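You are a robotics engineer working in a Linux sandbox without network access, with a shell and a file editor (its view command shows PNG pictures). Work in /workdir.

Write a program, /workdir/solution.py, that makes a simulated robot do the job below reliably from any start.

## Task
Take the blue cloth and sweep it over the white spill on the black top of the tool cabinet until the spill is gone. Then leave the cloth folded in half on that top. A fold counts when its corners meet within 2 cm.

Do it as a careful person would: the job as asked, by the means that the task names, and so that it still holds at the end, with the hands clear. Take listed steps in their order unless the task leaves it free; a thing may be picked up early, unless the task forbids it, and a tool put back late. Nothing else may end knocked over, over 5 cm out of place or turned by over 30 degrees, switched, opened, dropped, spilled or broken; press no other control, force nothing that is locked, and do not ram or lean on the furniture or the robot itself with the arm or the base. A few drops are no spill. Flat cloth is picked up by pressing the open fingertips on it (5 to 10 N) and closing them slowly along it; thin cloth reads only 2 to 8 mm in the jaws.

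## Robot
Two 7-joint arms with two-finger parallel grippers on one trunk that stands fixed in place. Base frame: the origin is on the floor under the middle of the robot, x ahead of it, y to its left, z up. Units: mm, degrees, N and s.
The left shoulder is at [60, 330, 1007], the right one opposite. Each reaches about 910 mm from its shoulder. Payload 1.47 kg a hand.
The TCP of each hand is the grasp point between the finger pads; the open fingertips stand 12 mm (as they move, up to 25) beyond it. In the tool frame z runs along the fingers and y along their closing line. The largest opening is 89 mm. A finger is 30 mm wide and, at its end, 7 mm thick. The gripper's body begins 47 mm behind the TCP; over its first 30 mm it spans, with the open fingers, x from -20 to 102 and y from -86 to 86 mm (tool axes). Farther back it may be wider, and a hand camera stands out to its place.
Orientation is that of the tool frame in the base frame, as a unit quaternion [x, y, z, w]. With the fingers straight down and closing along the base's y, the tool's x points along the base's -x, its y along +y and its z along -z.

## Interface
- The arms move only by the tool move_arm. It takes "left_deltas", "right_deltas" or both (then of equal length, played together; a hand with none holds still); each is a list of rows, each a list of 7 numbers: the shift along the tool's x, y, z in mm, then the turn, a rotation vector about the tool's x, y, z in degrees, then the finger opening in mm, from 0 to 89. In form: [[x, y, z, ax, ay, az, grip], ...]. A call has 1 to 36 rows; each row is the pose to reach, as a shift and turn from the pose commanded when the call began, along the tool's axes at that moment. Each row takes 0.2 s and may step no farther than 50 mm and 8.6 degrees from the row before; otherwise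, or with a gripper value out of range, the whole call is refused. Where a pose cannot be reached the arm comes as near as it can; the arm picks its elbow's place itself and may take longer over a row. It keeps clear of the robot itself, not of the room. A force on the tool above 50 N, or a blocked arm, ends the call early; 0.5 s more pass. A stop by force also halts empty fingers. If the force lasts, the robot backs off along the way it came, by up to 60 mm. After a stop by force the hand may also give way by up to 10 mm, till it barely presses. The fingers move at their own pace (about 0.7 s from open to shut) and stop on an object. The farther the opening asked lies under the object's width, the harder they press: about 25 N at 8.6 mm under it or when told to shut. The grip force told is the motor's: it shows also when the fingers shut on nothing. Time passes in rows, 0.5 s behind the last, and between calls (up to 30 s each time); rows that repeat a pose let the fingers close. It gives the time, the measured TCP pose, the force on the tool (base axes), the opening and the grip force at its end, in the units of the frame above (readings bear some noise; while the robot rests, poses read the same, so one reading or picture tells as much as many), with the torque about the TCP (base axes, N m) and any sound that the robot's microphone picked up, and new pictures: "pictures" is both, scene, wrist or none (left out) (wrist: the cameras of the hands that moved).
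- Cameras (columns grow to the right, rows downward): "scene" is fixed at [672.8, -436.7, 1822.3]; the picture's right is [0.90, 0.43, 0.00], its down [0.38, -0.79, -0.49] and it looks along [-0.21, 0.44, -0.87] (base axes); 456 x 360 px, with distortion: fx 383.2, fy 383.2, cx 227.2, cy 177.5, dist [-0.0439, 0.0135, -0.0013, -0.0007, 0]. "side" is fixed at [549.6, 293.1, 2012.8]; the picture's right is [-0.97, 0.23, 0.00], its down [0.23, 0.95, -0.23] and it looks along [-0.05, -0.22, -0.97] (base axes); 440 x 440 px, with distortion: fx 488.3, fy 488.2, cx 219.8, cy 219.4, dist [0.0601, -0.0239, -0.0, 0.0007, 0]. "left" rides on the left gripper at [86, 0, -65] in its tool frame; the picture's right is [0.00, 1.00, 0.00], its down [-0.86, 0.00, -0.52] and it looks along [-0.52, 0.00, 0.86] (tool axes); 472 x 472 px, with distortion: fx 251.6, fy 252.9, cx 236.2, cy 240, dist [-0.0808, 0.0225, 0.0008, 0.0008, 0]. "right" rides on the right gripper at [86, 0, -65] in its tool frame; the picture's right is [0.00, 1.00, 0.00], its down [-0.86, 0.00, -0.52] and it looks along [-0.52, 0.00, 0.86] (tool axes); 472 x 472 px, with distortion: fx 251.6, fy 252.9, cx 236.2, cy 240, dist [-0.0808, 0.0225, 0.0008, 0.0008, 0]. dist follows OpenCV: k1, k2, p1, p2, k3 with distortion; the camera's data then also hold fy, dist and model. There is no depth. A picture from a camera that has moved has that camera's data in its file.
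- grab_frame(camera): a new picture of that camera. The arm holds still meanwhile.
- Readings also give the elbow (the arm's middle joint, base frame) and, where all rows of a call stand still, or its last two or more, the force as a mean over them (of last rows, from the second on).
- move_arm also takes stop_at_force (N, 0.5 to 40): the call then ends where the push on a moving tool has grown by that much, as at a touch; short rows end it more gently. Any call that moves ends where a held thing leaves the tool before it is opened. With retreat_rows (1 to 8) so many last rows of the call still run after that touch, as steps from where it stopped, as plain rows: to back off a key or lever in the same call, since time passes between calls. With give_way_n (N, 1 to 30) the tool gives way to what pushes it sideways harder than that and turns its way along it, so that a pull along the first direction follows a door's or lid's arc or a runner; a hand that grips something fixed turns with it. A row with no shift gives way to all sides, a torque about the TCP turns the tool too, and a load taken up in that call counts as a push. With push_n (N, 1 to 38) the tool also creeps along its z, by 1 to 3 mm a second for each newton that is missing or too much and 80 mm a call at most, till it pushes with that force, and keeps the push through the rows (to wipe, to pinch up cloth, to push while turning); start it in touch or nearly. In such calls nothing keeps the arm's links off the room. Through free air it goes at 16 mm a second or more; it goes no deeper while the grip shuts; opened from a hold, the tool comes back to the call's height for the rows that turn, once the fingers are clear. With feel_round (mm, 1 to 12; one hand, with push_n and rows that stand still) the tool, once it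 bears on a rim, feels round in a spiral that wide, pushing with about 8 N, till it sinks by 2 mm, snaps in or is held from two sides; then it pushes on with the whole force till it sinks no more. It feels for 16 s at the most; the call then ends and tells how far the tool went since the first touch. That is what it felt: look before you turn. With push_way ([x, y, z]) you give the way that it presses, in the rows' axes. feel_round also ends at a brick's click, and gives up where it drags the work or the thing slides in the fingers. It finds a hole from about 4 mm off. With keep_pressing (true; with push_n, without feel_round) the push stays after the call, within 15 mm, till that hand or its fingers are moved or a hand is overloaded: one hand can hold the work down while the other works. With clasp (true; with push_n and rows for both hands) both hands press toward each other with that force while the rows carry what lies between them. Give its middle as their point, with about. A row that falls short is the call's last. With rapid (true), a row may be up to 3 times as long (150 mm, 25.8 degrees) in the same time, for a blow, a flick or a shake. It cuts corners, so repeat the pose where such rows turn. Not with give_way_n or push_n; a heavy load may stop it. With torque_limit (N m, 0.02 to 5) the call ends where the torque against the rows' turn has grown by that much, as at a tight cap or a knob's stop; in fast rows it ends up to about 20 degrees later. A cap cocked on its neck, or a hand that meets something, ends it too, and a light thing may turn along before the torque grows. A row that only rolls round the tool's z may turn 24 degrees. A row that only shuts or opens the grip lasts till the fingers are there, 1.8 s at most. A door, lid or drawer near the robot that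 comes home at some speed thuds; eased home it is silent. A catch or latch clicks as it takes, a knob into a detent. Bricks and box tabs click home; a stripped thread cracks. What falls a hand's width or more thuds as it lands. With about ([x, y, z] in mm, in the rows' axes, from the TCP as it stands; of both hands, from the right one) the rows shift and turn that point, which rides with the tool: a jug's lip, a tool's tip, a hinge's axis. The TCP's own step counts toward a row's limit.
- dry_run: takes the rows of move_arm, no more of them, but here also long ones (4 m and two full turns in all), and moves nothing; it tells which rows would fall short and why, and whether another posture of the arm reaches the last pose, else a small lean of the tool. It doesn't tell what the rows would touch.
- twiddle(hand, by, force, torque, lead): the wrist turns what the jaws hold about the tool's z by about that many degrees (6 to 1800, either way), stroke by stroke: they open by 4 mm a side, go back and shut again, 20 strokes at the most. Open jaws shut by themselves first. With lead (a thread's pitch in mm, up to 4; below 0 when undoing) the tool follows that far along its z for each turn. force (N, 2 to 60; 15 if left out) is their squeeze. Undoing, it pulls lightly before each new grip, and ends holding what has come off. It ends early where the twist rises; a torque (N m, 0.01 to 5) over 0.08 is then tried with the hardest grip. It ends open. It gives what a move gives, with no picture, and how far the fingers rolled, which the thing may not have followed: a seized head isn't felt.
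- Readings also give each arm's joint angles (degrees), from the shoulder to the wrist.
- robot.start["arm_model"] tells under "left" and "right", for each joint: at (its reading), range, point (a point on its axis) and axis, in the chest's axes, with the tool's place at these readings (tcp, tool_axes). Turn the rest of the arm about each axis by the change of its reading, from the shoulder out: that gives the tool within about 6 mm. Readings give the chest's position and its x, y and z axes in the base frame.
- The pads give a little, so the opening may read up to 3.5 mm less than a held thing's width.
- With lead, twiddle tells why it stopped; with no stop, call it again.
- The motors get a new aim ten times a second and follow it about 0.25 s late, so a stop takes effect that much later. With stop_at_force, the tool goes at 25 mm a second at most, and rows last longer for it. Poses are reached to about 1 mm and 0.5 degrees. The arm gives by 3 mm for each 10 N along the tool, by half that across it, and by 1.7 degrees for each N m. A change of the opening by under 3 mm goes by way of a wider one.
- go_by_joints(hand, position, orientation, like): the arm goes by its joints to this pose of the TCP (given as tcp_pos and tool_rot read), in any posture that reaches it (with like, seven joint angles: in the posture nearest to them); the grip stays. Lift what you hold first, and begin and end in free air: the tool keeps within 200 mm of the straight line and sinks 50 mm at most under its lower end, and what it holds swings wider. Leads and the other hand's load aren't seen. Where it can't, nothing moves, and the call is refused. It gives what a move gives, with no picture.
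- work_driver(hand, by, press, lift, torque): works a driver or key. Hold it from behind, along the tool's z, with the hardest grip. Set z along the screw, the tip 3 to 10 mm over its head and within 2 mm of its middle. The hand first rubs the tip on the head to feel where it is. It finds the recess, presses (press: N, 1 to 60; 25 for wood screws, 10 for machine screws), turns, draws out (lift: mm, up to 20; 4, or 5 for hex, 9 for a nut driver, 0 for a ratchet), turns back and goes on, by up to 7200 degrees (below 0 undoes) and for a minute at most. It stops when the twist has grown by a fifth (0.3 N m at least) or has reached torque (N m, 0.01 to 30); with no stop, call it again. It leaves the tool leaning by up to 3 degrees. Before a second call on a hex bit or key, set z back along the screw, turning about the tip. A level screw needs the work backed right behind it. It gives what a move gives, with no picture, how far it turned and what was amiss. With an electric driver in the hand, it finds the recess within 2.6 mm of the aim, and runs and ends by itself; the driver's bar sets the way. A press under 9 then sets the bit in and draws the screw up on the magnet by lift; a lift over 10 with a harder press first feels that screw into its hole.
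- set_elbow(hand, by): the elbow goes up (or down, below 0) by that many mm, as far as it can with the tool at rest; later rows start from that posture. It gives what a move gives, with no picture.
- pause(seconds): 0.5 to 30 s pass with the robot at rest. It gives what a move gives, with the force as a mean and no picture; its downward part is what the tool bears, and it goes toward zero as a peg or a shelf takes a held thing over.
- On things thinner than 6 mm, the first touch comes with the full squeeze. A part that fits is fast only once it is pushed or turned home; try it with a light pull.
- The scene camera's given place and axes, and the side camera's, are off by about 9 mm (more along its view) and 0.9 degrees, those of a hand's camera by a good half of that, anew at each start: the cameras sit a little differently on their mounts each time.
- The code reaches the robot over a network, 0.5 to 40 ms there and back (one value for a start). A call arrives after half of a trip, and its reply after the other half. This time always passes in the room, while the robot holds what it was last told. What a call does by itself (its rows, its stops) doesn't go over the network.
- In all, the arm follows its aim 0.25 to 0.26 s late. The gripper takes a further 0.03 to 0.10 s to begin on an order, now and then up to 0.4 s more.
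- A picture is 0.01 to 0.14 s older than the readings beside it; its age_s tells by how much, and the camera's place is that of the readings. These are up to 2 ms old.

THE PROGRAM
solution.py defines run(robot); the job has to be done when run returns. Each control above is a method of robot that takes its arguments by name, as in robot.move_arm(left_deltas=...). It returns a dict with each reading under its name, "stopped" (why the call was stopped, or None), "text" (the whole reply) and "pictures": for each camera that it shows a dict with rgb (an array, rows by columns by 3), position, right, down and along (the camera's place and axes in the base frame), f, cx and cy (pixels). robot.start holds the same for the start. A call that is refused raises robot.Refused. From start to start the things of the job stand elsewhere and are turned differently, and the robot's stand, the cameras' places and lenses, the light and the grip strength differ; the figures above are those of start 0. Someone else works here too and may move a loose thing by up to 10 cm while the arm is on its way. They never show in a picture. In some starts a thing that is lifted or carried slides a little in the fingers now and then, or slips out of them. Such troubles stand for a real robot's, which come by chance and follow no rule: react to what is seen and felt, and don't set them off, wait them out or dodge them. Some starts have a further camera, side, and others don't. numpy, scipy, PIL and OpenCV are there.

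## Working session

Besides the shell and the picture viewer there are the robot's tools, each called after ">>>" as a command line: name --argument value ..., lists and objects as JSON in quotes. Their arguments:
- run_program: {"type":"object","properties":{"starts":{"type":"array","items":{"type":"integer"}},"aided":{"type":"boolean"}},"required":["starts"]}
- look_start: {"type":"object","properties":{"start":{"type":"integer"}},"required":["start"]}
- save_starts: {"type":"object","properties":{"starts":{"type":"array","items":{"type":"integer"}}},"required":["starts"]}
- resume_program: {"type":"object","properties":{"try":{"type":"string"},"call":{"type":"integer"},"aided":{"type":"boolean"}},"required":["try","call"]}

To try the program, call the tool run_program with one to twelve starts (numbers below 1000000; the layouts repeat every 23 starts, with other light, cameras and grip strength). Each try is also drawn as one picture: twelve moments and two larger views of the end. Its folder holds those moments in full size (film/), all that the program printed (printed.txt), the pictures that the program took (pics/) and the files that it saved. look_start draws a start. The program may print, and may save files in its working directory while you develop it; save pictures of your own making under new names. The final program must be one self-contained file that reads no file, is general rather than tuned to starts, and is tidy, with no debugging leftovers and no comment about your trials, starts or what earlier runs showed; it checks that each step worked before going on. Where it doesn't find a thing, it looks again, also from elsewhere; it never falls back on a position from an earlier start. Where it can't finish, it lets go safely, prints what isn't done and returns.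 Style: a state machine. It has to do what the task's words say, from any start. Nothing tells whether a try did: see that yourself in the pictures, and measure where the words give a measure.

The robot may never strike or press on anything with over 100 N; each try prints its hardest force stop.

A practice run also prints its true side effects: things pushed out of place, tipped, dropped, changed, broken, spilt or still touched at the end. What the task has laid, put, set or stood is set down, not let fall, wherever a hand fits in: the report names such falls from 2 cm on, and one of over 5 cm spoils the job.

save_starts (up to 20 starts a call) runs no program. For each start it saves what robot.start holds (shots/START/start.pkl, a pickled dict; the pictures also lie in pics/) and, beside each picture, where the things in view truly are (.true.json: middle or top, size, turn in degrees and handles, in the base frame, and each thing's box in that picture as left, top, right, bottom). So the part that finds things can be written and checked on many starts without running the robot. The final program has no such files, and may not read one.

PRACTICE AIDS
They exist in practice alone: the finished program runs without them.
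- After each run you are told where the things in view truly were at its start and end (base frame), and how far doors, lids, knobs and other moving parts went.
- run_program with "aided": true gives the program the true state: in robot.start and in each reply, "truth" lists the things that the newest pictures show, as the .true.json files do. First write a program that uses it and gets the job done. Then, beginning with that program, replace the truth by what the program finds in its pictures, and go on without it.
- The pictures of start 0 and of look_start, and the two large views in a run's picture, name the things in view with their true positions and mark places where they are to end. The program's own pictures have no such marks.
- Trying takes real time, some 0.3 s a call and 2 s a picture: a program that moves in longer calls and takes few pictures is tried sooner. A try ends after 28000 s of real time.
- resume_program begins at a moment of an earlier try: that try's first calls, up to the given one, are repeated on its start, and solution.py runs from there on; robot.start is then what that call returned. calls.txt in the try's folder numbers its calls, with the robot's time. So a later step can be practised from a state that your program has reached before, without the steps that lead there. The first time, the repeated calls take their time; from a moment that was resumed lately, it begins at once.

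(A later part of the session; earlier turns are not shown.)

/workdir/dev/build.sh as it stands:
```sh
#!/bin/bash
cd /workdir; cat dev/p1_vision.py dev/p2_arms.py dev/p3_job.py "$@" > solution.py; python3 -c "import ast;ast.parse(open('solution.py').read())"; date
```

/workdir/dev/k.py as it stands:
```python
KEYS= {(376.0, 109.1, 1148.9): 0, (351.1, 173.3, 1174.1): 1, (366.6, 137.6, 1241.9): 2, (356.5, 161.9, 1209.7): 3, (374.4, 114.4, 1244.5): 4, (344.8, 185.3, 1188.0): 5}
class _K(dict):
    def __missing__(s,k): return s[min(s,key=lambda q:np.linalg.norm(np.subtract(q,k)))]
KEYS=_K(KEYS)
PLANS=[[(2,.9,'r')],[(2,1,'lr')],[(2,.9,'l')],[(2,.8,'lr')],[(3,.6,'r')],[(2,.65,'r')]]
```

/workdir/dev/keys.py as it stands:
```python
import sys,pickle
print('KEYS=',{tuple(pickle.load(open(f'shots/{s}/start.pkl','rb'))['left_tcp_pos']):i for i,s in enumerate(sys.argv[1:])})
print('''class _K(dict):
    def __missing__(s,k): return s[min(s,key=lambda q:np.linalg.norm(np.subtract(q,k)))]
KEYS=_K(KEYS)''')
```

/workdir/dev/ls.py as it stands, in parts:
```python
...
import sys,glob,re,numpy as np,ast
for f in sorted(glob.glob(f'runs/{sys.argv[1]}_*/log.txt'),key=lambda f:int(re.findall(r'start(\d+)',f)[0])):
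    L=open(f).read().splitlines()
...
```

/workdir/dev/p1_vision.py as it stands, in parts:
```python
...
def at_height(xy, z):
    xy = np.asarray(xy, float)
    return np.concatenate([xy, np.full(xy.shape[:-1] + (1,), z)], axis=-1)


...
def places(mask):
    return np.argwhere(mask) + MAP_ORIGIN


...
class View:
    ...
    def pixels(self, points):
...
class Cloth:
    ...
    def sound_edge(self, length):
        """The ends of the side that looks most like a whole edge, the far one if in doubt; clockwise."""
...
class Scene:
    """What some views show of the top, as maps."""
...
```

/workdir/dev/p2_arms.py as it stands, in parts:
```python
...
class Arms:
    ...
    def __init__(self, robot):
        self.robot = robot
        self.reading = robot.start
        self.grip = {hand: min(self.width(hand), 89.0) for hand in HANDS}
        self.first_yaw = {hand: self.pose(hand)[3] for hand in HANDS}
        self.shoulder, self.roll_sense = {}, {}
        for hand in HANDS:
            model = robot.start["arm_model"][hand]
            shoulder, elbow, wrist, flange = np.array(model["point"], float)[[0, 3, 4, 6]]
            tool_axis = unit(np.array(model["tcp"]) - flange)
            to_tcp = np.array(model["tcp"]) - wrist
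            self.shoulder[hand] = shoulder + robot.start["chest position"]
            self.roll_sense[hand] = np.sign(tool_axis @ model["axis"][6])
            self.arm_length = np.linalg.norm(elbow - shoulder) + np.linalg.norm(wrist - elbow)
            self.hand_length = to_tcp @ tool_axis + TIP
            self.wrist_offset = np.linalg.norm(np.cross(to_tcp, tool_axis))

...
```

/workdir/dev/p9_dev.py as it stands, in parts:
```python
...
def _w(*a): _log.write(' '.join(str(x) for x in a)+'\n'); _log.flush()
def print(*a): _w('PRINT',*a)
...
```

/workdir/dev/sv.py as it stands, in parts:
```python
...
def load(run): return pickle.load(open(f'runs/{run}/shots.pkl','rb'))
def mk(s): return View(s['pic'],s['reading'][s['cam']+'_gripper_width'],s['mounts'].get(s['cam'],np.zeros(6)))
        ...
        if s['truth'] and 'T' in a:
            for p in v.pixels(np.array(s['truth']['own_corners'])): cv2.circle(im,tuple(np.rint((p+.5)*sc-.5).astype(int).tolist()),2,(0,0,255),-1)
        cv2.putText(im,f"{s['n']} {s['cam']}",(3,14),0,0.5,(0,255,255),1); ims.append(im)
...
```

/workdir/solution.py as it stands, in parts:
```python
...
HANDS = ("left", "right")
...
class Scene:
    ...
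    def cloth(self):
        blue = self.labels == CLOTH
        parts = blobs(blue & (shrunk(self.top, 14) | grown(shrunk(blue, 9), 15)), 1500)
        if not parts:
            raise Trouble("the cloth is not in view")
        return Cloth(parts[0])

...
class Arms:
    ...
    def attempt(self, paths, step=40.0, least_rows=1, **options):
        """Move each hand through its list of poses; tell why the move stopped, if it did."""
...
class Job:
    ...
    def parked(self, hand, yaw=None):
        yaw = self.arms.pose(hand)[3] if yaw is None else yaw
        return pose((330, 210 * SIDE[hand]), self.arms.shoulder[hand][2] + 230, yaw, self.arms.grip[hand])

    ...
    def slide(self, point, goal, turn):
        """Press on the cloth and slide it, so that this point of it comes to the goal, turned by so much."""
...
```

```bash
cd /workdir; ls runs/014_start101/film runs/014_start101/pics; python3 -c "
import cv2,glob
for f in sorted(glob.glob('runs/014_start101/film/*')): print(f,cv2.imread(f).shape)" | tail -3; cat runs/014_start1010/calls.txt | cut -c1-150 | sed -n 1,45p
```

```text
runs/014_start101/film:
00_0s.png
01_14s.png
02_21s.png
03_33s.png
04_52s.png
05_66s.png
06_72s.png
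07_84s.png
08_97s.png
09_109s.png
10_116s.png
11_124s.png

runs/014_start101/pics:
000_left.json
000_left.png
000_right.json
000_right.png
000_scene.json
000_scene.png
000_side.json
000_side.png
002_left.json
002_left.png
003_right.json
003_right.png
007_right.json
007_right.png
012_right.json
012_right.png
018_left.json
018_left.png
020_left.json
020_left.png
025_left.json
025_left.png
026_right.json
026_right.png
029_left.json
029_left.png
033_left.json
033_left.png
047_left.json
047_left.png
048_right.json
048_right.png
056_left.json
056_left.png
057_right.json
057_right.png
060_left.json
060_left.png
061_right.json
061_right.png
069_left.json
069_left.png
070_right.json
070_right.png
072_left.json
072_left.png
073_right.json
073_right.png
078_left.json
078_left.png
079_right.json
079_right.png
087_left.json
087_left.png
088_right.json
088_right.png
runs/014_start101/film/09_109s.png (400, 640, 3)
runs/014_start101/film/10_116s.png (400, 640, 3)
runs/014_start101/film/11_124s.png (400, 640, 3)
1 1.6 s move_arm
2 1.6 s grab_frame
3 1.7 s grab_frame
4 4.4 s move_arm
5 7.4 s move_arm
6 7.4 s grab_frame
7 9.1 s move_arm
8 13.0 s move_arm
9 13.9 s move_arm
10 14.0 s grab_frame
11 15.0 s move_arm
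12 16.5 s move_arm
13 19.2 s move_arm
14 22.0 s move_arm
15 22.0 s grab_frame
16 23.3 s move_arm
17 23.3 s grab_frame
18 24.3 s move_arm
19 25.9 s move_arm
20 29.0 s move_arm
21 29.0 s grab_frame
22 29.1 s grab_frame
23 32.1 s move_arm
24 35.5 s move_arm
25 35.5 s grab_frame
26 37.3 s move_arm
27 39.6 s move_arm
28 39.7 s grab_frame
29 41.0 s move_arm
30 49.3 s move_arm
31 57.1 s move_arm
32 64.9 s move_arm
33 72.7 s move_arm
34 78.6 s move_arm
35 81.9 s move_arm
36 83.3 s move_arm
37 84.9 s move_arm
38 87.7 s move_arm
39 87.7 s grab_frame
40 87.8 s grab_frame
41 90.4 s move_arm
42 96.5 s go_by_joints
43 102.5 s go_by_joints
44 105.5 s move_arm
45 105.5 s grab_frame
```

View /workdir/runs/014_start202/film.png

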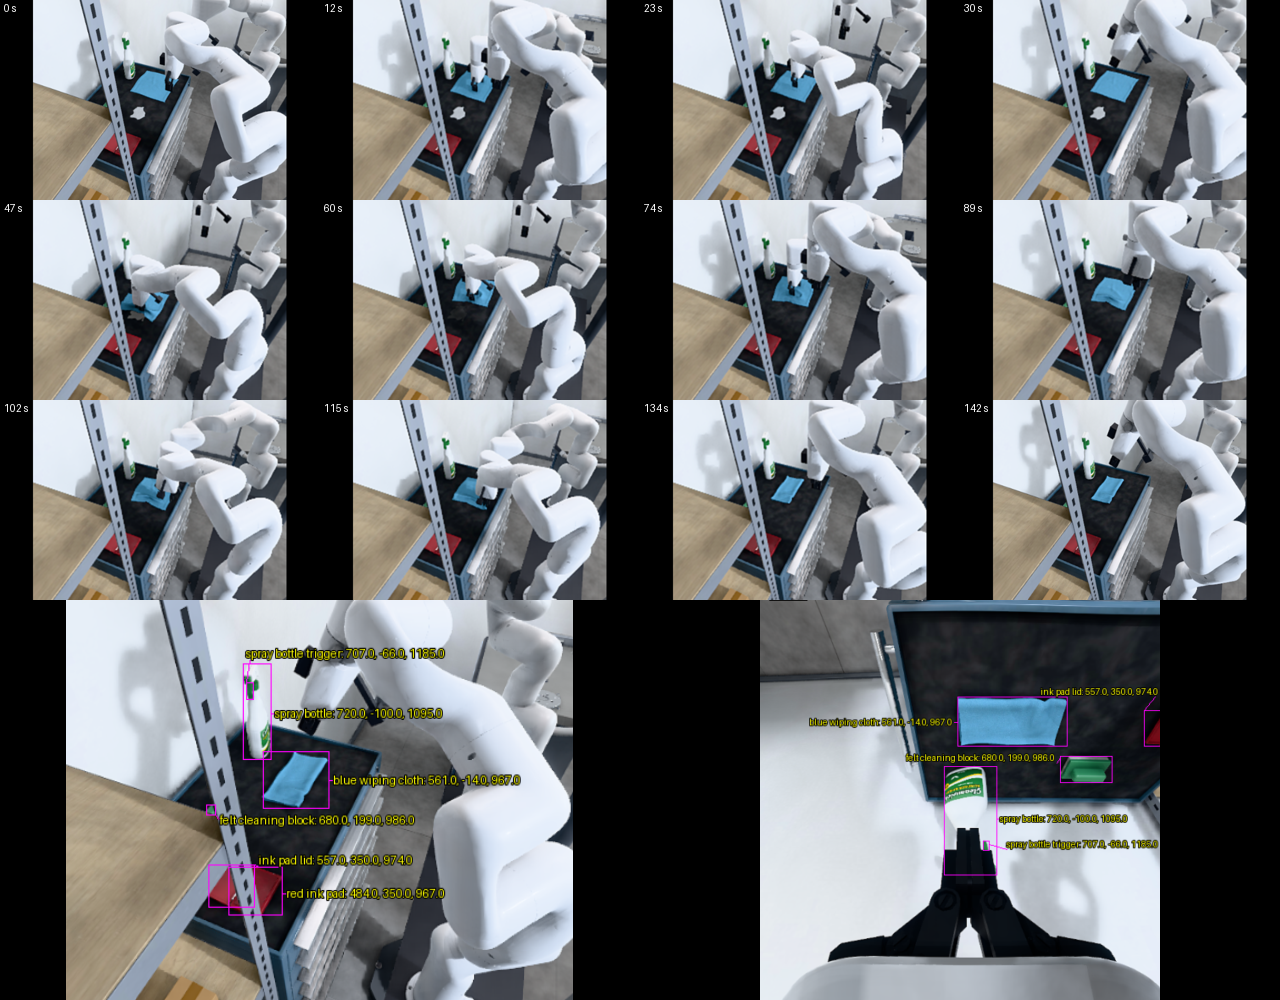

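```bash
cd /workdir && cat > dev/ba.py <<'E'
# ba.py prefix out : first and last left-hand overview of each try
import sys,glob,re,cv2,numpy as np
ims=[]
for d in sorted(glob.glob(f'runs/{sys.argv[1]}_*'),key=lambda f:int(re.findall(r'start(\d+)',f)[0])):
    P=sorted(glob.glob(d+'/pics/*_left.png'))
    im=np.vstack([cv2.imread(p)[15:255,50:420] for p in (P[1],P[-1])])
    cv2.putText(im,d.split('start')[1],(3,16),0,0.6,(0,255,255),2); ims.append(im)
c=5 if len(ims)<=10 else 6
while len(ims)%c: ims.append(ims[0]*0)
cv2.imwrite(sys.argv[2],np.vstack([np.hstack(ims[k:k+c]) for k in range(0,len(ims),c)]))
E
python3 dev/ba.py 014 /tmp/ba014.png
```

```text
(no output)
```

View /tmp/ba014.png

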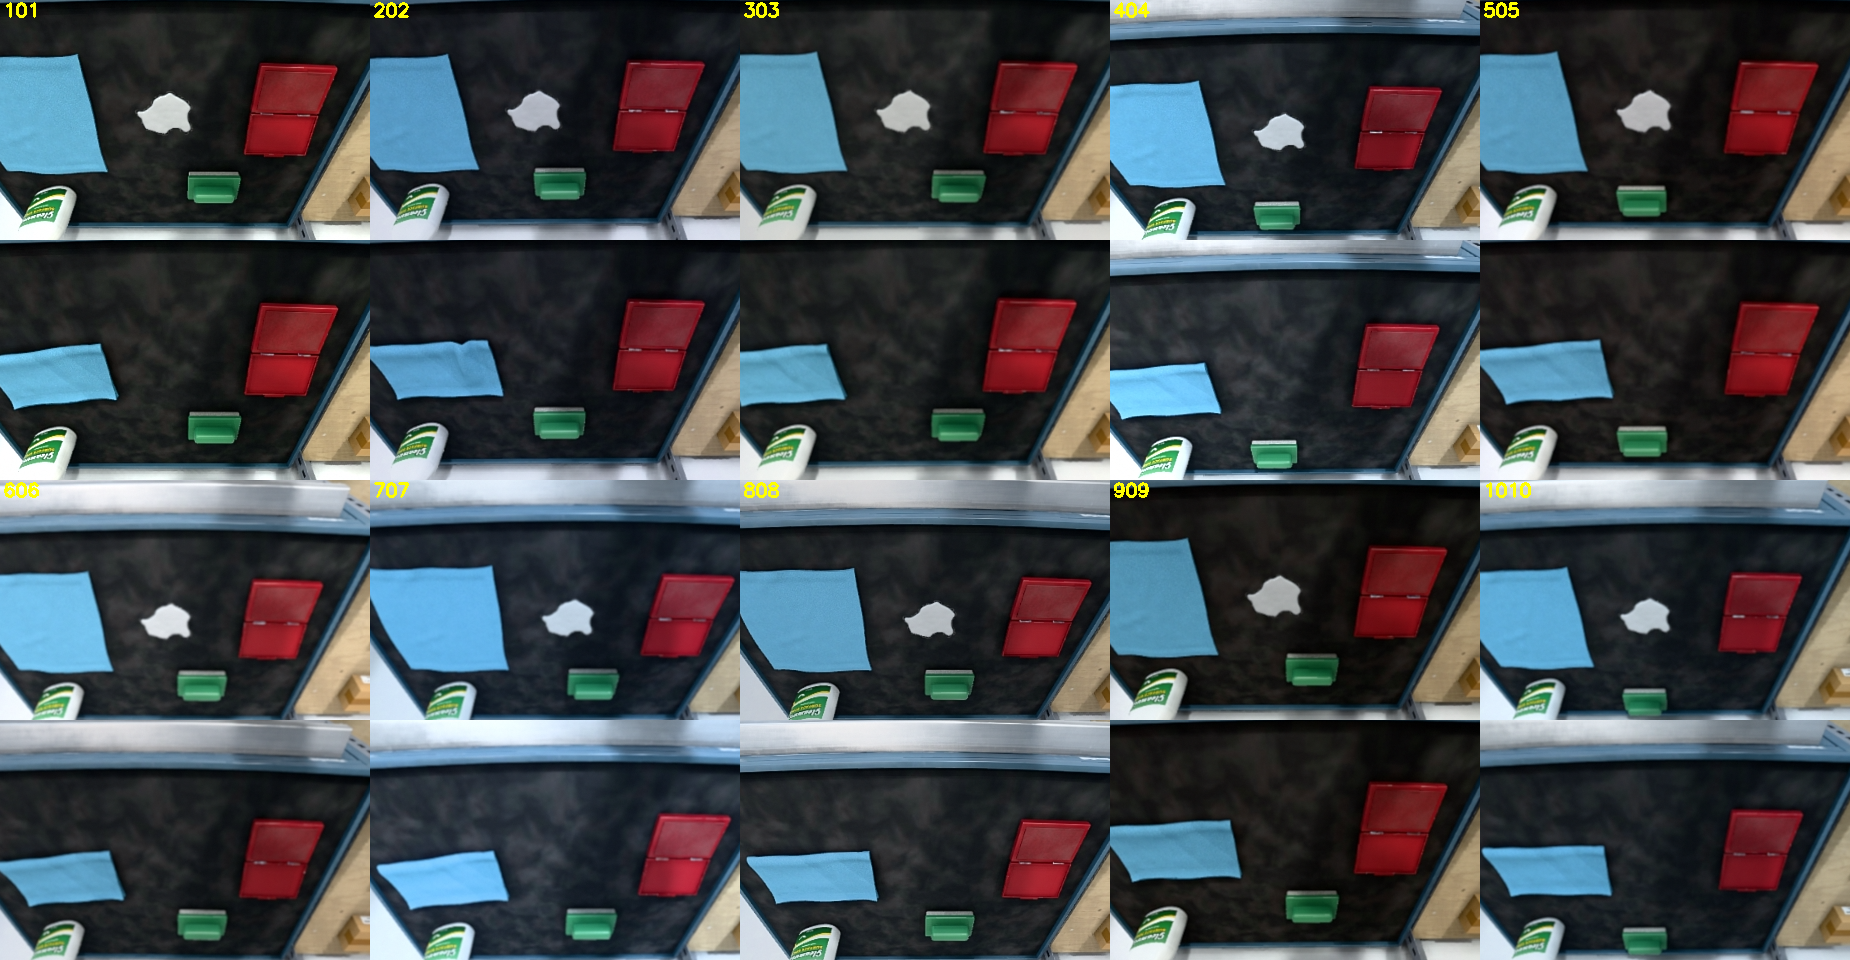

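```bash
cd /workdir && cp solution.py dev/final_v1.py && cat > dev/e5.py <<'E'
# the cloth is shifted behind the program's back before a given state
_run0=run
def run(robot):
    k=KEYS[tuple(robot.start['left_tcp_pos'])]
    name,shift,turn=PLANS[k]; _w('PARAM',PLANS[k])
    g=getattr(Job,name); done=[]
    def f(self):
        if not done:
            done.append(1); c=self.cloth.centre
            self.slide(c,c+shift,turn); _w('PRINT shifted')
            self.arms.attempt({h:[self.parked(h)] for h in HANDS})
        return g(self)
    setattr(Job,name,f)
    _run0(robot)
E
python3 dev/keys.py 25 26 27 28 29 30 > dev/k.py; echo "PLANS=[('survey',(10,100),0),('survey',(25,90),30),('take',(25,70),-30),('take',(15,100),15),('fold',(0,80),12),('inspect',(5,70),-25)]" >> dev/k.py; bash dev/build.sh dev/p9_dev.py dev/k.py dev/e5.py
```

```text
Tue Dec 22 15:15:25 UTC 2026
```

>>> run_program --starts '[25,26,27,28,29,30]' --aided true

```text
start 25: the program ran to its end; ended at 156 s after 80 calls; force stops 0; side effects: none; picture: runs/015_start25/film.png
truly, at the start (base frame, mm): blue wiping cloth middle [592.0, -67.0, 963.0], its own corners [[487.0, 42.0, 963.0], [482.0, -166.0, 963.0], [691.0, -172.0, 963.0], [696.0, 35.0, 964.0]], 100% lying open; tool cabinet top top [650.0, 120.0, 960.0], turned -90.0 degrees; red ink pad middle [534.0, 350.0, 967.0], turned -90.0 degrees; spray bottle trigger middle [757.0, -66.0, 1185.0], turned to -0.0 degrees (shut 0.0, open 20.0); ink pad lid middle [607.0, 350.0, 974.0], turned to 170.0 degrees (shut 0.0, open 170.0); top tool cabinet drawer middle [551.0, 120.0, 872.0], slid to 0.0 (shut 0.0, open 375.0); spray bottle middle [770.0, -100.0, 1095.0], turned -70.0 degrees
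truly, at the end (base frame, mm): blue wiping cloth middle [619.0, 8.0, 966.0], its own corners [[661.0, 113.0, 973.0], [675.0, -89.0, 973.0], [675.0, -89.0, 963.0], [661.0, 118.0, 964.0]], 52% lying open; tool cabinet top top [650.0, 120.0, 960.0], turned -90.0 degrees; spray bottle trigger middle [757.0, -66.0, 1185.0], turned to -0.0 degrees (shut 0.0, open 20.0); red ink pad middle [534.0, 350.0, 967.0], turned -90.0 degrees; ink pad lid middle [607.0, 350.0, 974.0], turned to 170.0 degrees (shut 0.0, open 170.0); spray bottle middle [770.0, -100.0, 1095.0], turned -70.0 degrees
truly, parts that move: spray bottle trigger turns from 0 (shut) to 20 (open) degrees: -0 at the start, -0 to -0 on the way, -0 at the end; ink pad lid turns from 0 (shut) to 170 (open) degrees: 170 at the start, 170 to 170 on the way, 170 at the end; top tool cabinet drawer slides from 0 (shut) to 375 (open) mm: 0 at the start, 0 to 0 on the way, 0 at the end; second tool cabinet drawer slides from 0 (shut) to 375 (open) mm: 0 at the start, 0 to 0 on the way, 0 at the end; third tool cabinet drawer slides from 0 (shut) to 375 (open) mm: 0 at the start, 0 to 0 on the way, 0 at the end; fourth tool cabinet drawer slides from 0 (shut) to 375 (open) mm: 0 at the start, 0 to 0 on the way, 0 at the end

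start 26: the program ran to its end; ended at 544 s after 310 calls; force stops 0; side effects: none; picture: runs/015_start26/film.png
truly, at the start (base frame, mm): blue wiping cloth middle [592.0, -17.0, 963.0], its own corners [[487.0, 92.0, 963.0], [482.0, -116.0, 963.0], [691.0, -122.0, 963.0], [696.0, 85.0, 964.0]], 100% lying open; tool cabinet top top [650.0, 170.0, 960.0], turned -90.0 degrees; red ink pad middle [534.0, 400.0, 967.0], turned -90.0 degrees; top tool cabinet drawer middle [551.0, 170.0, 872.0], slid to 0.0 (shut 0.0, open 375.0); spray bottle trigger middle [757.0, -16.0, 1185.0], turned to -0.0 degrees (shut 0.0, open 20.0); ink pad lid middle [607.0, 400.0, 974.0], turned to 170.0 degrees (shut 0.0, open 170.0); spray bottle middle [770.0, -50.0, 1095.0], turned -70.0 degrees
truly, at the end (base frame, mm): blue wiping cloth middle [551.0, -10.0, 968.0], its own corners [[523.0, -136.0, 965.0], [652.0, -81.0, 968.0], [597.0, 118.0, 963.0], [447.0, -13.0, 963.0]], 74% lying open; tool cabinet top top [650.0, 170.0, 960.0], turned -90.0 degrees; red ink pad middle [534.0, 400.0, 967.0], turned -90.0 degrees; ink pad lid middle [607.0, 400.0, 974.0], turned to 170.0 degrees (shut 0.0, open 170.0)
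truly, parts that move: top tool cabinet drawer slides from 0 (shut) to 375 (open) mm: 0 at the start, 0 to 0 on the way, 0 at the end; spray bottle trigger turns from 0 (shut) to 20 (open) degrees: -0 at the start, -0 to -0 on the way, -0 at the end; ink pad lid turns from 0 (shut) to 170 (open) degrees: 170 at the start, 170 to 170 on the way, 170 at the end; second tool cabinet drawer slides from 0 (shut) to 375 (open) mm: 0 at the start, 0 to 0 on the way, 0 at the end; third tool cabinet drawer slides from 0 (shut) to 375 (open) mm: 0 at the start, 0 to 0 on the way, 0 at the end; fourth tool cabinet drawer slides from 0 (shut) to 375 (open) mm: 0 at the start, 0 to 0 on the way, 0 at the end

start 27: the program ran to its end; ended at 246 s after 126 calls; force stops 0; side effects: none; picture: runs/015_start27/film.png
truly, at the start (base frame, mm): blue wiping cloth middle [542.0, -67.0, 963.0], its own corners [[437.0, 42.0, 963.0], [432.0, -165.0, 963.0], [641.0, -172.0, 963.0], [646.0, 35.0, 964.0]], 100% lying open; tool cabinet top top [600.0, 120.0, 960.0], turned -90.0 degrees; red ink pad middle [484.0, 350.0, 967.0], turned -90.0 degrees; spray bottle trigger middle [707.0, -66.0, 1185.0], turned to -0.0 degrees (shut 0.0, open 20.0); ink pad lid middle [557.0, 350.0, 974.0], turned to 170.0 degrees (shut 0.0, open 170.0); top tool cabinet drawer middle [501.0, 120.0, 872.0], slid to 0.0 (shut 0.0, open 375.0); spray bottle middle [720.0, -100.0, 1095.0], turned -70.0 degrees; felt cleaning block middle [680.0, 258.0, 986.0], turned -90.0 degrees
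truly, at the end (base frame, mm): blue wiping cloth middle [557.0, 0.0, 966.0], its own corners [[606.0, 104.0, 963.0], [602.0, -103.0, 963.0], [610.0, -101.0, 965.0], [610.0, 105.0, 968.0]], 54% lying open; tool cabinet top top [600.0, 120.0, 960.0], turned -90.0 degrees; spray bottle trigger middle [707.0, -66.0, 1185.0], turned to -0.0 degrees (shut 0.0, open 20.0); red ink pad middle [484.0, 350.0, 967.0], turned -90.0 degrees; spray bottle middle [720.0, -100.0, 1095.0], turned -70.0 degrees; ink pad lid middle [557.0, 350.0, 974.0], turned to 170.0 degrees (shut 0.0, open 170.0); felt cleaning block middle [680.0, 258.0, 986.0], turned -90.0 degrees
truly, parts that move: spray bottle trigger turns from 0 (shut) to 20 (open) degrees: -0 at the start, -0 to -0 on the way, -0 at the end; ink pad lid turns from 0 (shut) to 170 (open) degrees: 170 at the start, 170 to 170 on the way, 170 at the end; top tool cabinet drawer slides from 0 (shut) to 375 (open) mm: 0 at the start, 0 to 0 on the way, 0 at the end; second tool cabinet drawer slides from 0 (shut) to 375 (open) mm: 0 at the start, 0 to 0 on the way, 0 at the end; third tool cabinet drawer slides from 0 (shut) to 375 (open) mm: 0 at the start, 0 to 0 on the way, 0 at the end; fourth tool cabinet drawer slides from 0 (shut) to 375 (open) mm: 0 at the start, 0 to 0 on the way, 0 at the end

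start 28: the program ran to its end; ended at 194 s after 117 calls; force stops 0; side effects: none; picture: runs/015_start28/film.png
truly, at the start (base frame, mm): blue wiping cloth middle [592.0, -67.0, 963.0], its own corners [[487.0, 42.0, 963.0], [482.0, -166.0, 963.0], [691.0, -172.0, 963.0], [696.0, 35.0, 964.0]], 100% lying open; tool cabinet top top [650.0, 120.0, 960.0], turned -90.0 degrees; red ink pad middle [534.0, 350.0, 967.0], turned -90.0 degrees; spray bottle trigger middle [757.0, -66.0, 1185.0], turned to -0.0 degrees (shut 0.0, open 20.0); top tool cabinet drawer middle [551.0, 120.0, 872.0], slid to 0.0 (shut 0.0, open 375.0); ink pad lid middle [607.0, 350.0, 974.0], turned to 170.0 degrees (shut 0.0, open 170.0); spray bottle middle [770.0, -100.0, 1095.0], turned -70.0 degrees
truly, at the end (base frame, mm): blue wiping cloth middle [615.0, -61.0, 966.0], its own corners [[653.0, 46.0, 974.0], [675.0, -156.0, 974.0], [675.0, -156.0, 963.0], [653.0, 49.0, 964.0]], 53% lying open; tool cabinet top top [650.0, 120.0, 960.0], turned -90.0 degrees; spray bottle trigger middle [757.0, -66.0, 1185.0], turned to -0.0 degrees (shut 0.0, open 20.0); red ink pad middle [534.0, 350.0, 967.0], turned -90.0 degrees; ink pad lid middle [607.0, 350.0, 974.0], turned to 170.0 degrees (shut 0.0, open 170.0); spray bottle middle [770.0, -100.0, 1095.0], turned -70.0 degrees
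truly, parts that move: spray bottle trigger turns from 0 (shut) to 20 (open) degrees: -0 at the start, -0 to -0 on the way, -0 at the end; top tool cabinet drawer slides from 0 (shut) to 375 (open) mm: 0 at the start, 0 to 0 on the way, 0 at the end; ink pad lid turns from 0 (shut) to 170 (open) degrees: 170 at the start, 170 to 170 on the way, 170 at the end; second tool cabinet drawer slides from 0 (shut) to 375 (open) mm: 0 at the start, 0 to 0 on the way, 0 at the end; third tool cabinet drawer slides from 0 (shut) to 375 (open) mm: 0 at the start, 0 to 0 on the way, 0 at the end

start 29: the program ran to its end; ended at 224 s after 115 calls; force stops 0; side effects: none; picture: runs/015_start29/film.png
truly, at the start (base frame, mm): blue wiping cloth middle [542.0, -117.0, 963.0], its own corners [[437.0, -8.0, 963.0], [432.0, -215.0, 963.0], [641.0, -222.0, 963.0], [646.0, -15.0, 964.0]], 100% lying open; tool cabinet top top [600.0, 70.0, 960.0], turned -90.0 degrees; red ink pad middle [484.0, 300.0, 967.0], turned -90.0 degrees; ink pad lid middle [557.0, 300.0, 974.0], turned to 170.0 degrees (shut 0.0, open 170.0); top tool cabinet drawer middle [501.0, 70.0, 872.0], slid to 0.0 (shut 0.0, open 375.0); spray bottle trigger middle [707.0, -116.0, 1185.0], turned to -0.0 degrees (shut 0.0, open 20.0); felt cleaning block middle [680.0, 273.0, 986.0], turned -90.0 degrees; spray bottle middle [720.0, -150.0, 1095.0], turned -70.0 degrees; second tool cabinet drawer middle [501.0, 70.0, 779.0], slid to 0.0 (shut 0.0, open 375.0)
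truly, at the end (base frame, mm): blue wiping cloth middle [561.0, -1.0, 966.0], its own corners [[602.0, 108.0, 975.0], [620.0, -97.0, 974.0], [616.0, -99.0, 963.0], [602.0, 108.0, 964.0]], 52% lying open; tool cabinet top top [600.0, 70.0, 960.0], turned -90.0 degrees; spray bottle trigger middle [707.0, -116.0, 1185.0], turned to -0.0 degrees (shut 0.0, open 20.0); red ink pad middle [484.0, 300.0, 967.0], turned -90.0 degrees; ink pad lid middle [557.0, 300.0, 974.0], turned to 170.0 degrees (shut 0.0, open 170.0); spray bottle middle [720.0, -150.0, 1095.0], turned -70.0 degrees; felt cleaning block middle [680.0, 273.0, 986.0], turned -90.0 degrees
truly, parts that move: ink pad lid turns from 0 (shut) to 170 (open) degrees: 170 at the start, 170 to 170 on the way, 170 at the end; top tool cabinet drawer slides from 0 (shut) to 375 (open) mm: 0 at the start, 0 to 0 on the way, 0 at the end; spray bottle trigger turns from 0 (shut) to 20 (open) degrees: -0 at the start, -0 to -0 on the way, -0 at the end; second tool cabinet drawer slides from 0 (shut) to 375 (open) mm: 0 at the start, 0 to 0 on the way, 0 at the end

start 30: the program ran to its end; ended at 349 s after 177 calls; force stops 0; side effects: none; picture: runs/015_start30/film.png
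truly, at the start (base frame, mm): blue wiping cloth middle [592.0, -67.0, 963.0], its own corners [[487.0, 42.0, 963.0], [482.0, -166.0, 963.0], [691.0, -172.0, 963.0], [696.0, 35.0, 964.0]], 100% lying open; tool cabinet top top [650.0, 120.0, 960.0], turned -90.0 degrees; red ink pad middle [534.0, 350.0, 967.0], turned -90.0 degrees; top tool cabinet drawer middle [551.0, 120.0, 872.0], slid to 0.0 (shut 0.0, open 375.0); spray bottle trigger middle [757.0, -66.0, 1185.0], turned to -0.0 degrees (shut 0.0, open 20.0); ink pad lid middle [607.0, 350.0, 974.0], turned to 170.0 degrees (shut 0.0, open 170.0); spray bottle middle [770.0, -100.0, 1095.0], turned -70.0 degrees
truly, at the end (base frame, mm): blue wiping cloth middle [620.0, 23.0, 967.0], its own corners [[656.0, -87.0, 976.0], [659.0, -90.0, 963.0], [679.0, 119.0, 963.0], [680.0, 116.0, 970.0]], 52% lying open; tool cabinet top top [650.0, 120.0, 960.0], turned -90.0 degrees; spray bottle trigger middle [757.0, -66.0, 1185.0], turned to -0.0 degrees (shut 0.0, open 20.0); red ink pad middle [534.0, 350.0, 967.0], turned -90.0 degrees; ink pad lid middle [607.0, 350.0, 974.0], turned to 170.0 degrees (shut 0.0, open 170.0); spray bottle middle [770.0, -100.0, 1095.0], turned -70.0 degrees
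truly, parts that move: top tool cabinet drawer slides from 0 (shut) to 375 (open) mm: 0 at the start, 0 to 0 on the way, 0 at the end; spray bottle trigger turns from 0 (shut) to 20 (open) degrees: -0 at the start, -0 to -0 on the way, -0 at the end; ink pad lid turns from 0 (shut) to 170 (open) degrees: 170 at the start, 170 to 170 on the way, 170 at the end; second tool cabinet drawer slides from 0 (shut) to 375 (open) mm: 0 at the start, 0 to 0 on the way, 0 at the end; third tool cabinet drawer slides from 0 (shut) to 375 (open) mm: 0 at the start, 0 to 0 on the way, 0 at the end; fourth tool cabinet drawer slides from 0 (shut) to 375 (open) mm: 0 at the start, 0 to 0 on the way, 0 at the end
```

```bash
cd /workdir && cp dev/final_v1.py solution.py; python3 dev/ls.py 015
```

```text
015_start25 ["PARAM ('survey', (10, 100), 0)"] fin gau sur tak wip sur ins fol ins sur 
       [27] t=41.3 r=[602, 37, 995] Fz=-0.7 w=74.8 stopped in row 2 (right hand): the held thing left the tool; the commanded pose is now the measured one  [[499, 140, 963], [
     PRINT shifted
    gaps [[0, -5, 9], [0, 0, 10]] [10.3, 10.0] ['156.2'] sides [209. 106. 206. 100.] area 22241 ang 4.7 [102, 109, 114, 98] spill est ['15.0'] PRINT Done: 
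015_start26 ["PARAM ('survey', (25, 90), 30)"] fin gau sur tak wip sur tur tur spr sur tur tur tur tur tur tur tur tur tur tur spr sur tur tur tur tur tur tur let 
       [27] t=36.0 l=[612, 78, 992] Fz=0.3 w=75.3 stopped in row 2 (left hand): the held thing left the tool; the commanded pose is now the measured one  [[474, 115, 963], [57
     PRINT shifted
       [110] t=211.6 l=[556, 16, 993] Fz=-0.4 w=74.6 stopped in row 2 (left hand): the held thing left the tool; the commanded pose is now the measured one  [[604, -116, 963],
       [152] t=277.7 l=[563, 0, 994] Fz=0.1 w=74.8 stopped in row 2 (left hand): the held thing left the tool; the commanded pose is now the measured one  [[471, -108, 964], [
       [164] t=298.4 l=[568, 8, 993] Fz=0.7 w=74.9 stopped in row 2 (left hand): the held thing left the tool; the commanded pose is now the measured one  [[428, 9, 973], [596
     ... 6 PRINT Not done: the cloth is not seen to lie folded in half.
    gaps [[-129, -55, -3], [150, 131, 0]] [140.3, 199.2] ['544.0']  est ['192.'] PRINT Not do
015_start27 ["PARAM ('take', (25, 70), -30)"] fin gau sur tak let sur tak wip sur tur tur spr sur ins fol ins sur 
     PRINT shifted
     PRINT TAKE: the cloth no longer lies where it was seen
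    gaps [[-4, -1, -5], [-8, -2, -2]] [6.5, 8.5] ['246.3'] sides [213. 107. 206. 106.] area 23450 ang 0.4 [103, 101, 113, 100] spill est ['6.49'] PRINT Done: 
015_start28 ["PARAM ('take', (15, 100), 15)"] fin gau sur tak let sur tak wip sur pla sur pla sur ins fol ins sur 
     PRINT shifted
     PRINT TAKE: the cloth no longer lies where it was seen
    gaps [[0, -3, 10], [0, 0, 11]] [10.4, 11.0] ['194.4'] sides [207. 112. 194. 104.] area 22226 ang 6.7 [103, 110, 109, 93] spill est ['9.91'] PRINT Done: 
015_start29 ["PARAM ('fold', (0, 80), 12)"] fin gau sur tak wip sur ins fol let sur pla sur ins fol ins sur 
       [55] t=111.9 r=[526, 13, 994] Fz=-0.7 w=75.1 stopped in row 2 (right hand): the held thing left the tool; the commanded pose is now the measured one  [[403, 85, 963], [
     PRINT shifted
     PRINT FOLD: the corner under the left hand is not where it should be
    gaps [[0, 0, 11], [4, 2, 11]] [11.0, 11.9] ['223.5'] sides [213. 108. 202. 106.] area 22718 ang 5.3 [100, 109, 113, 108] spill est ['6.18'] PRINT Done: 
015_start30 ["PARAM ('inspect', (5, 70), -25)"] fin gau sur tak wip sur ins tur tur tur spr sur ins tur spr sur pla sur ins fol ins sur 
     PRINT shifted
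    gaps [[-3, 3, 13], [-1, 3, -7]] [13.7, 7.7] ['348.6'] sides [208. 104. 205. 106.] area 22495 ang -7.4 [101, 114, 103, 107] spill est ['9.86'] PRINT Done: 
```

```bash
cd /workdir && awk '/shifted/{f=1} f' runs/015_start26/log.txt | grep -v '^  \[.*t=' | sed 's/z [0-9.]* top.*\] corners/corners/; s/size.*//' | grep -v 'pic left' | tr '\n' ' ' | sed 's/> /\n/g' | cut -c1-260
```

```text
PRINT shifted 
survey   [35] pic right   corners [[472, 119], [563, -67], [757, 33], [654, 215]] sides [207. 218. 209. 206.] area 46112 ang 27.7 [103, 102, 97, 120] spill 4099 room -53  
take 
wipe 
survey   [53] pic right 
corner_gap   -
196.5395880721571   corners [[425, 34], [554, -127], [713, 12], [595, 143]] sides [206. 211. 176. 202.] area 42379 ang 38.6 [111, 119, 121, 116] spill 0 room -37  
turn   [68] pic right   corners [[537, 104], [425, -54], [626, -110], [664, 92]] sides [194. 209. 206. 128.] area 36910 ang -16.6 [158, 82, 115, 111] spill 0 room -7  
turn   corners [[537, 104], [425, -54], [626, -110], [664, 92]] sides [194. 209. 206. 128.] area 36910 ang -16.6 [158, 82, 115, 111] spill 0 room -7  
spread 
sight_corners   [75] pic right   -
{'left': array([662.66666667,  92.        ]), 'right': array([ 627.        , -116.66666667])} 
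survey   [90] pic right 
corner_gap   -
197.93372158019054   corners [[452, 107], [450, -100], [643, -85], [660, 89]] sides [207. 194. 175. 209.] area 39582 ang -1.6 [108, 108, 106, 107] spill 0 room 4  
turn   [102] pic right   corners [[426, 53], [532, -122], [659, 41], [619, 129]] sides [205. 207.  97. 207.] area 34464 ang 32.1 [92, 119, 111, 137] spill 0 room -28  
turn   [117] pic right   corners [[562, 147], [425, -17], [603, -114], [664, 54]] sides [214. 203. 179. 138.] area 34777 ang -32.5 [123, 90, 126, 104] spill 0 room -23  
turn   [129] pic right   corners [[474, 93], [475, -113], [661, -36], [677, 61]] sides [206. 201.  98. 206.] area 34201 ang 0.8 [105, 106, 115, 133] spill 0 room 13  
turn   [144] pic right   corners [[563, 154], [431, -8], [608, -111], [689, 34]] sides [209. 205. 166. 174.] area 37520 ang -35.5 [115, 103, 124, 115] spill 0 room -14  
turn   [156] pic right   corners [[477, 100], [466, -106], [658, -47], [684, 64]] sides [206. 201. 114. 210.] area 35535 ang -2.3 [109, 112, 121, 121] spill 0 room 16  
turn   [168] pic right   corners [[425, 13], [573, -95], [664, -65], [594, 128]] sides [183.  96. 205. 204.] area 32999 ang 31.4 [122, 139, 122, 131] spill 0 room -22  
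turn   [180] pic right   corners [[428, 29], [567, -95], [659, -79], [617, 122]] sides [186.  93. 205. 211.] area 32996 ang 23.4 [101, 135, 112, 124] spill 0 room -12  
turn   [192] pic right   corners [[489, 102], [497, -101], [567, -129], [687, 37]] sides [203.  75. 205. 208.] area 31747 ang -18.6 [105, 115, 139, 84] spill 0 room -14  
turn   [195] pic right   [207] pic right   corners [[445, 18], [439, -58], [649, -89], [619, 111]] sides [ 76. 212. 202. 197.] area 31514 ang 6.1 [169, 113, 114, 114] spill 0 room -21  
turn   corners [[445, 18], [439, -58], [649, -89], [619, 111]] sides [ 76. 212. 202. 197.] area 31514 ang 6.1 [169, 113, 114, 114] spill 0 room -21  
spread 
sight_corners   [214] pic right   -
{'left': array([618.66666667, 109.66666667]), 'right': array([647.66666667, -95.66666667])} 
survey   [229] pic right 
corner_gap   -
192.67568258933156   corners [[470, 100], [462, -104], [643, -82], [664, 57]] sides [204. 182. 141. 199.] area 34284 ang -4.1 [111, 111, 135, 109] spill 0 room 9  
turn   [241] pic right   corners [[518, 134], [426, 51], [526, -120], [658, 15]] sides [124. 198. 189. 184.] area 31978 ang 41.9 [152, 93, 113, 128] spill 0 room -58  
turn   [256] pic right   corners [[522, 154], [432, -32], [622, -111], [667, 20]] sides [207. 206. 139. 197.] area 35029 ang -27.5 [104, 101, 126, 108] spill 0 room -22  
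turn   [259] pic right   [271] pic right   corners [[429, 30], [548, -141], [674, 15], [592, 136]] sides [208. 201. 146. 194.] area 36548 ang 38.2 [107, 129, 123, 106] spill 0 room -28  
turn   [283] pic right   corners [[504, 117], [463, -89], [652, -52], [659, 103]] sides [210. 193. 155. 156.] area 34077 ang -2.4 [105, 103, 144, 113] spill 0 room 8  
turn   [295] pic right   corners [[452, 63], [536, -105], [681, -60], [655, 95]] sides [188. 152. 157. 206.] area 34784 ang 15.4 [107, 152, 109, 129] spill 0 room -14  
turn   [307] pic right   corners [[442, -9], [517, -133], [652, -76], [597, 119]] sides [145. 147. 203. 201.] area 32897 ang 27.3 [115, 116, 105, 127] spill 0 room -31  
let_go   -
None PRINT Not done: the cloth is not seen to lie folded in half. cpu 20.747346662 
```

```bash
cd /workdir && cat > dev/ov.py <<'E'
# ov.py run out : top-down maps of every pair of pictures
import sys; sys.path.insert(0,'dev')
from sv import *
d=load(sys.argv[1]); S=d['shots']; ims=[]
lo=places(d['top']).min(0)-20
X,Y=np.meshgrid(lo[0]+np.arange(360)[::-1],lo[1]+np.arange(480)[::-1],indexing='ij'); G=np.stack([X,Y],-1)
for a,b in zip(S,S[1:]):
    if a['cam']=='left' and b['cam']=='right' and b['n']==a['n']+1 and b['pic']['position'][2]>1200:
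        v=mk(b); px=v.pixels(at_height(G,963.)).astype(np.float32)
        im=cv2.remap(np.ascontiguousarray(np.asarray(b['pic']['rgb'],np.uint8)[:,:,::-1]),px[...,0],px[...,1],1)
        P=lambda c:(int(479-(c[1]-lo[1])),int(359-(c[0]-lo[0])))
        if b['truth']:
            for k,c in enumerate(b['truth']['own_corners']): cv2.putText(im,str(k),(P(c)[0]-4,P(c)[1]+4),0,0.45,(0,0,255),1)
        try:
            cl=Scene([mk(a),v],b['z'],d['top']).cloth(); e=cl.sound_edge(d['size']); cv2.line(im,P(e[0]),P(e[1]),(0,255,255),1)
        except Exception as e: pass
        cv2.putText(im,str(b['n']),(3,14),0,0.5,(0,255,255),1); ims.append(cv2.resize(im,None,fx=.75,fy=.75,interpolation=cv2.INTER_AREA))
ims=ims[1:]
while len(ims)%5: ims.append(ims[0]*0)
cv2.imwrite(sys.argv[2],np.vstack([np.hstack(ims[k:k+5]) for k in range(0,len(ims),5)]))
E
python3 dev/ov.py 015_start26 /tmp/a.png
```

```text
(no output)
```

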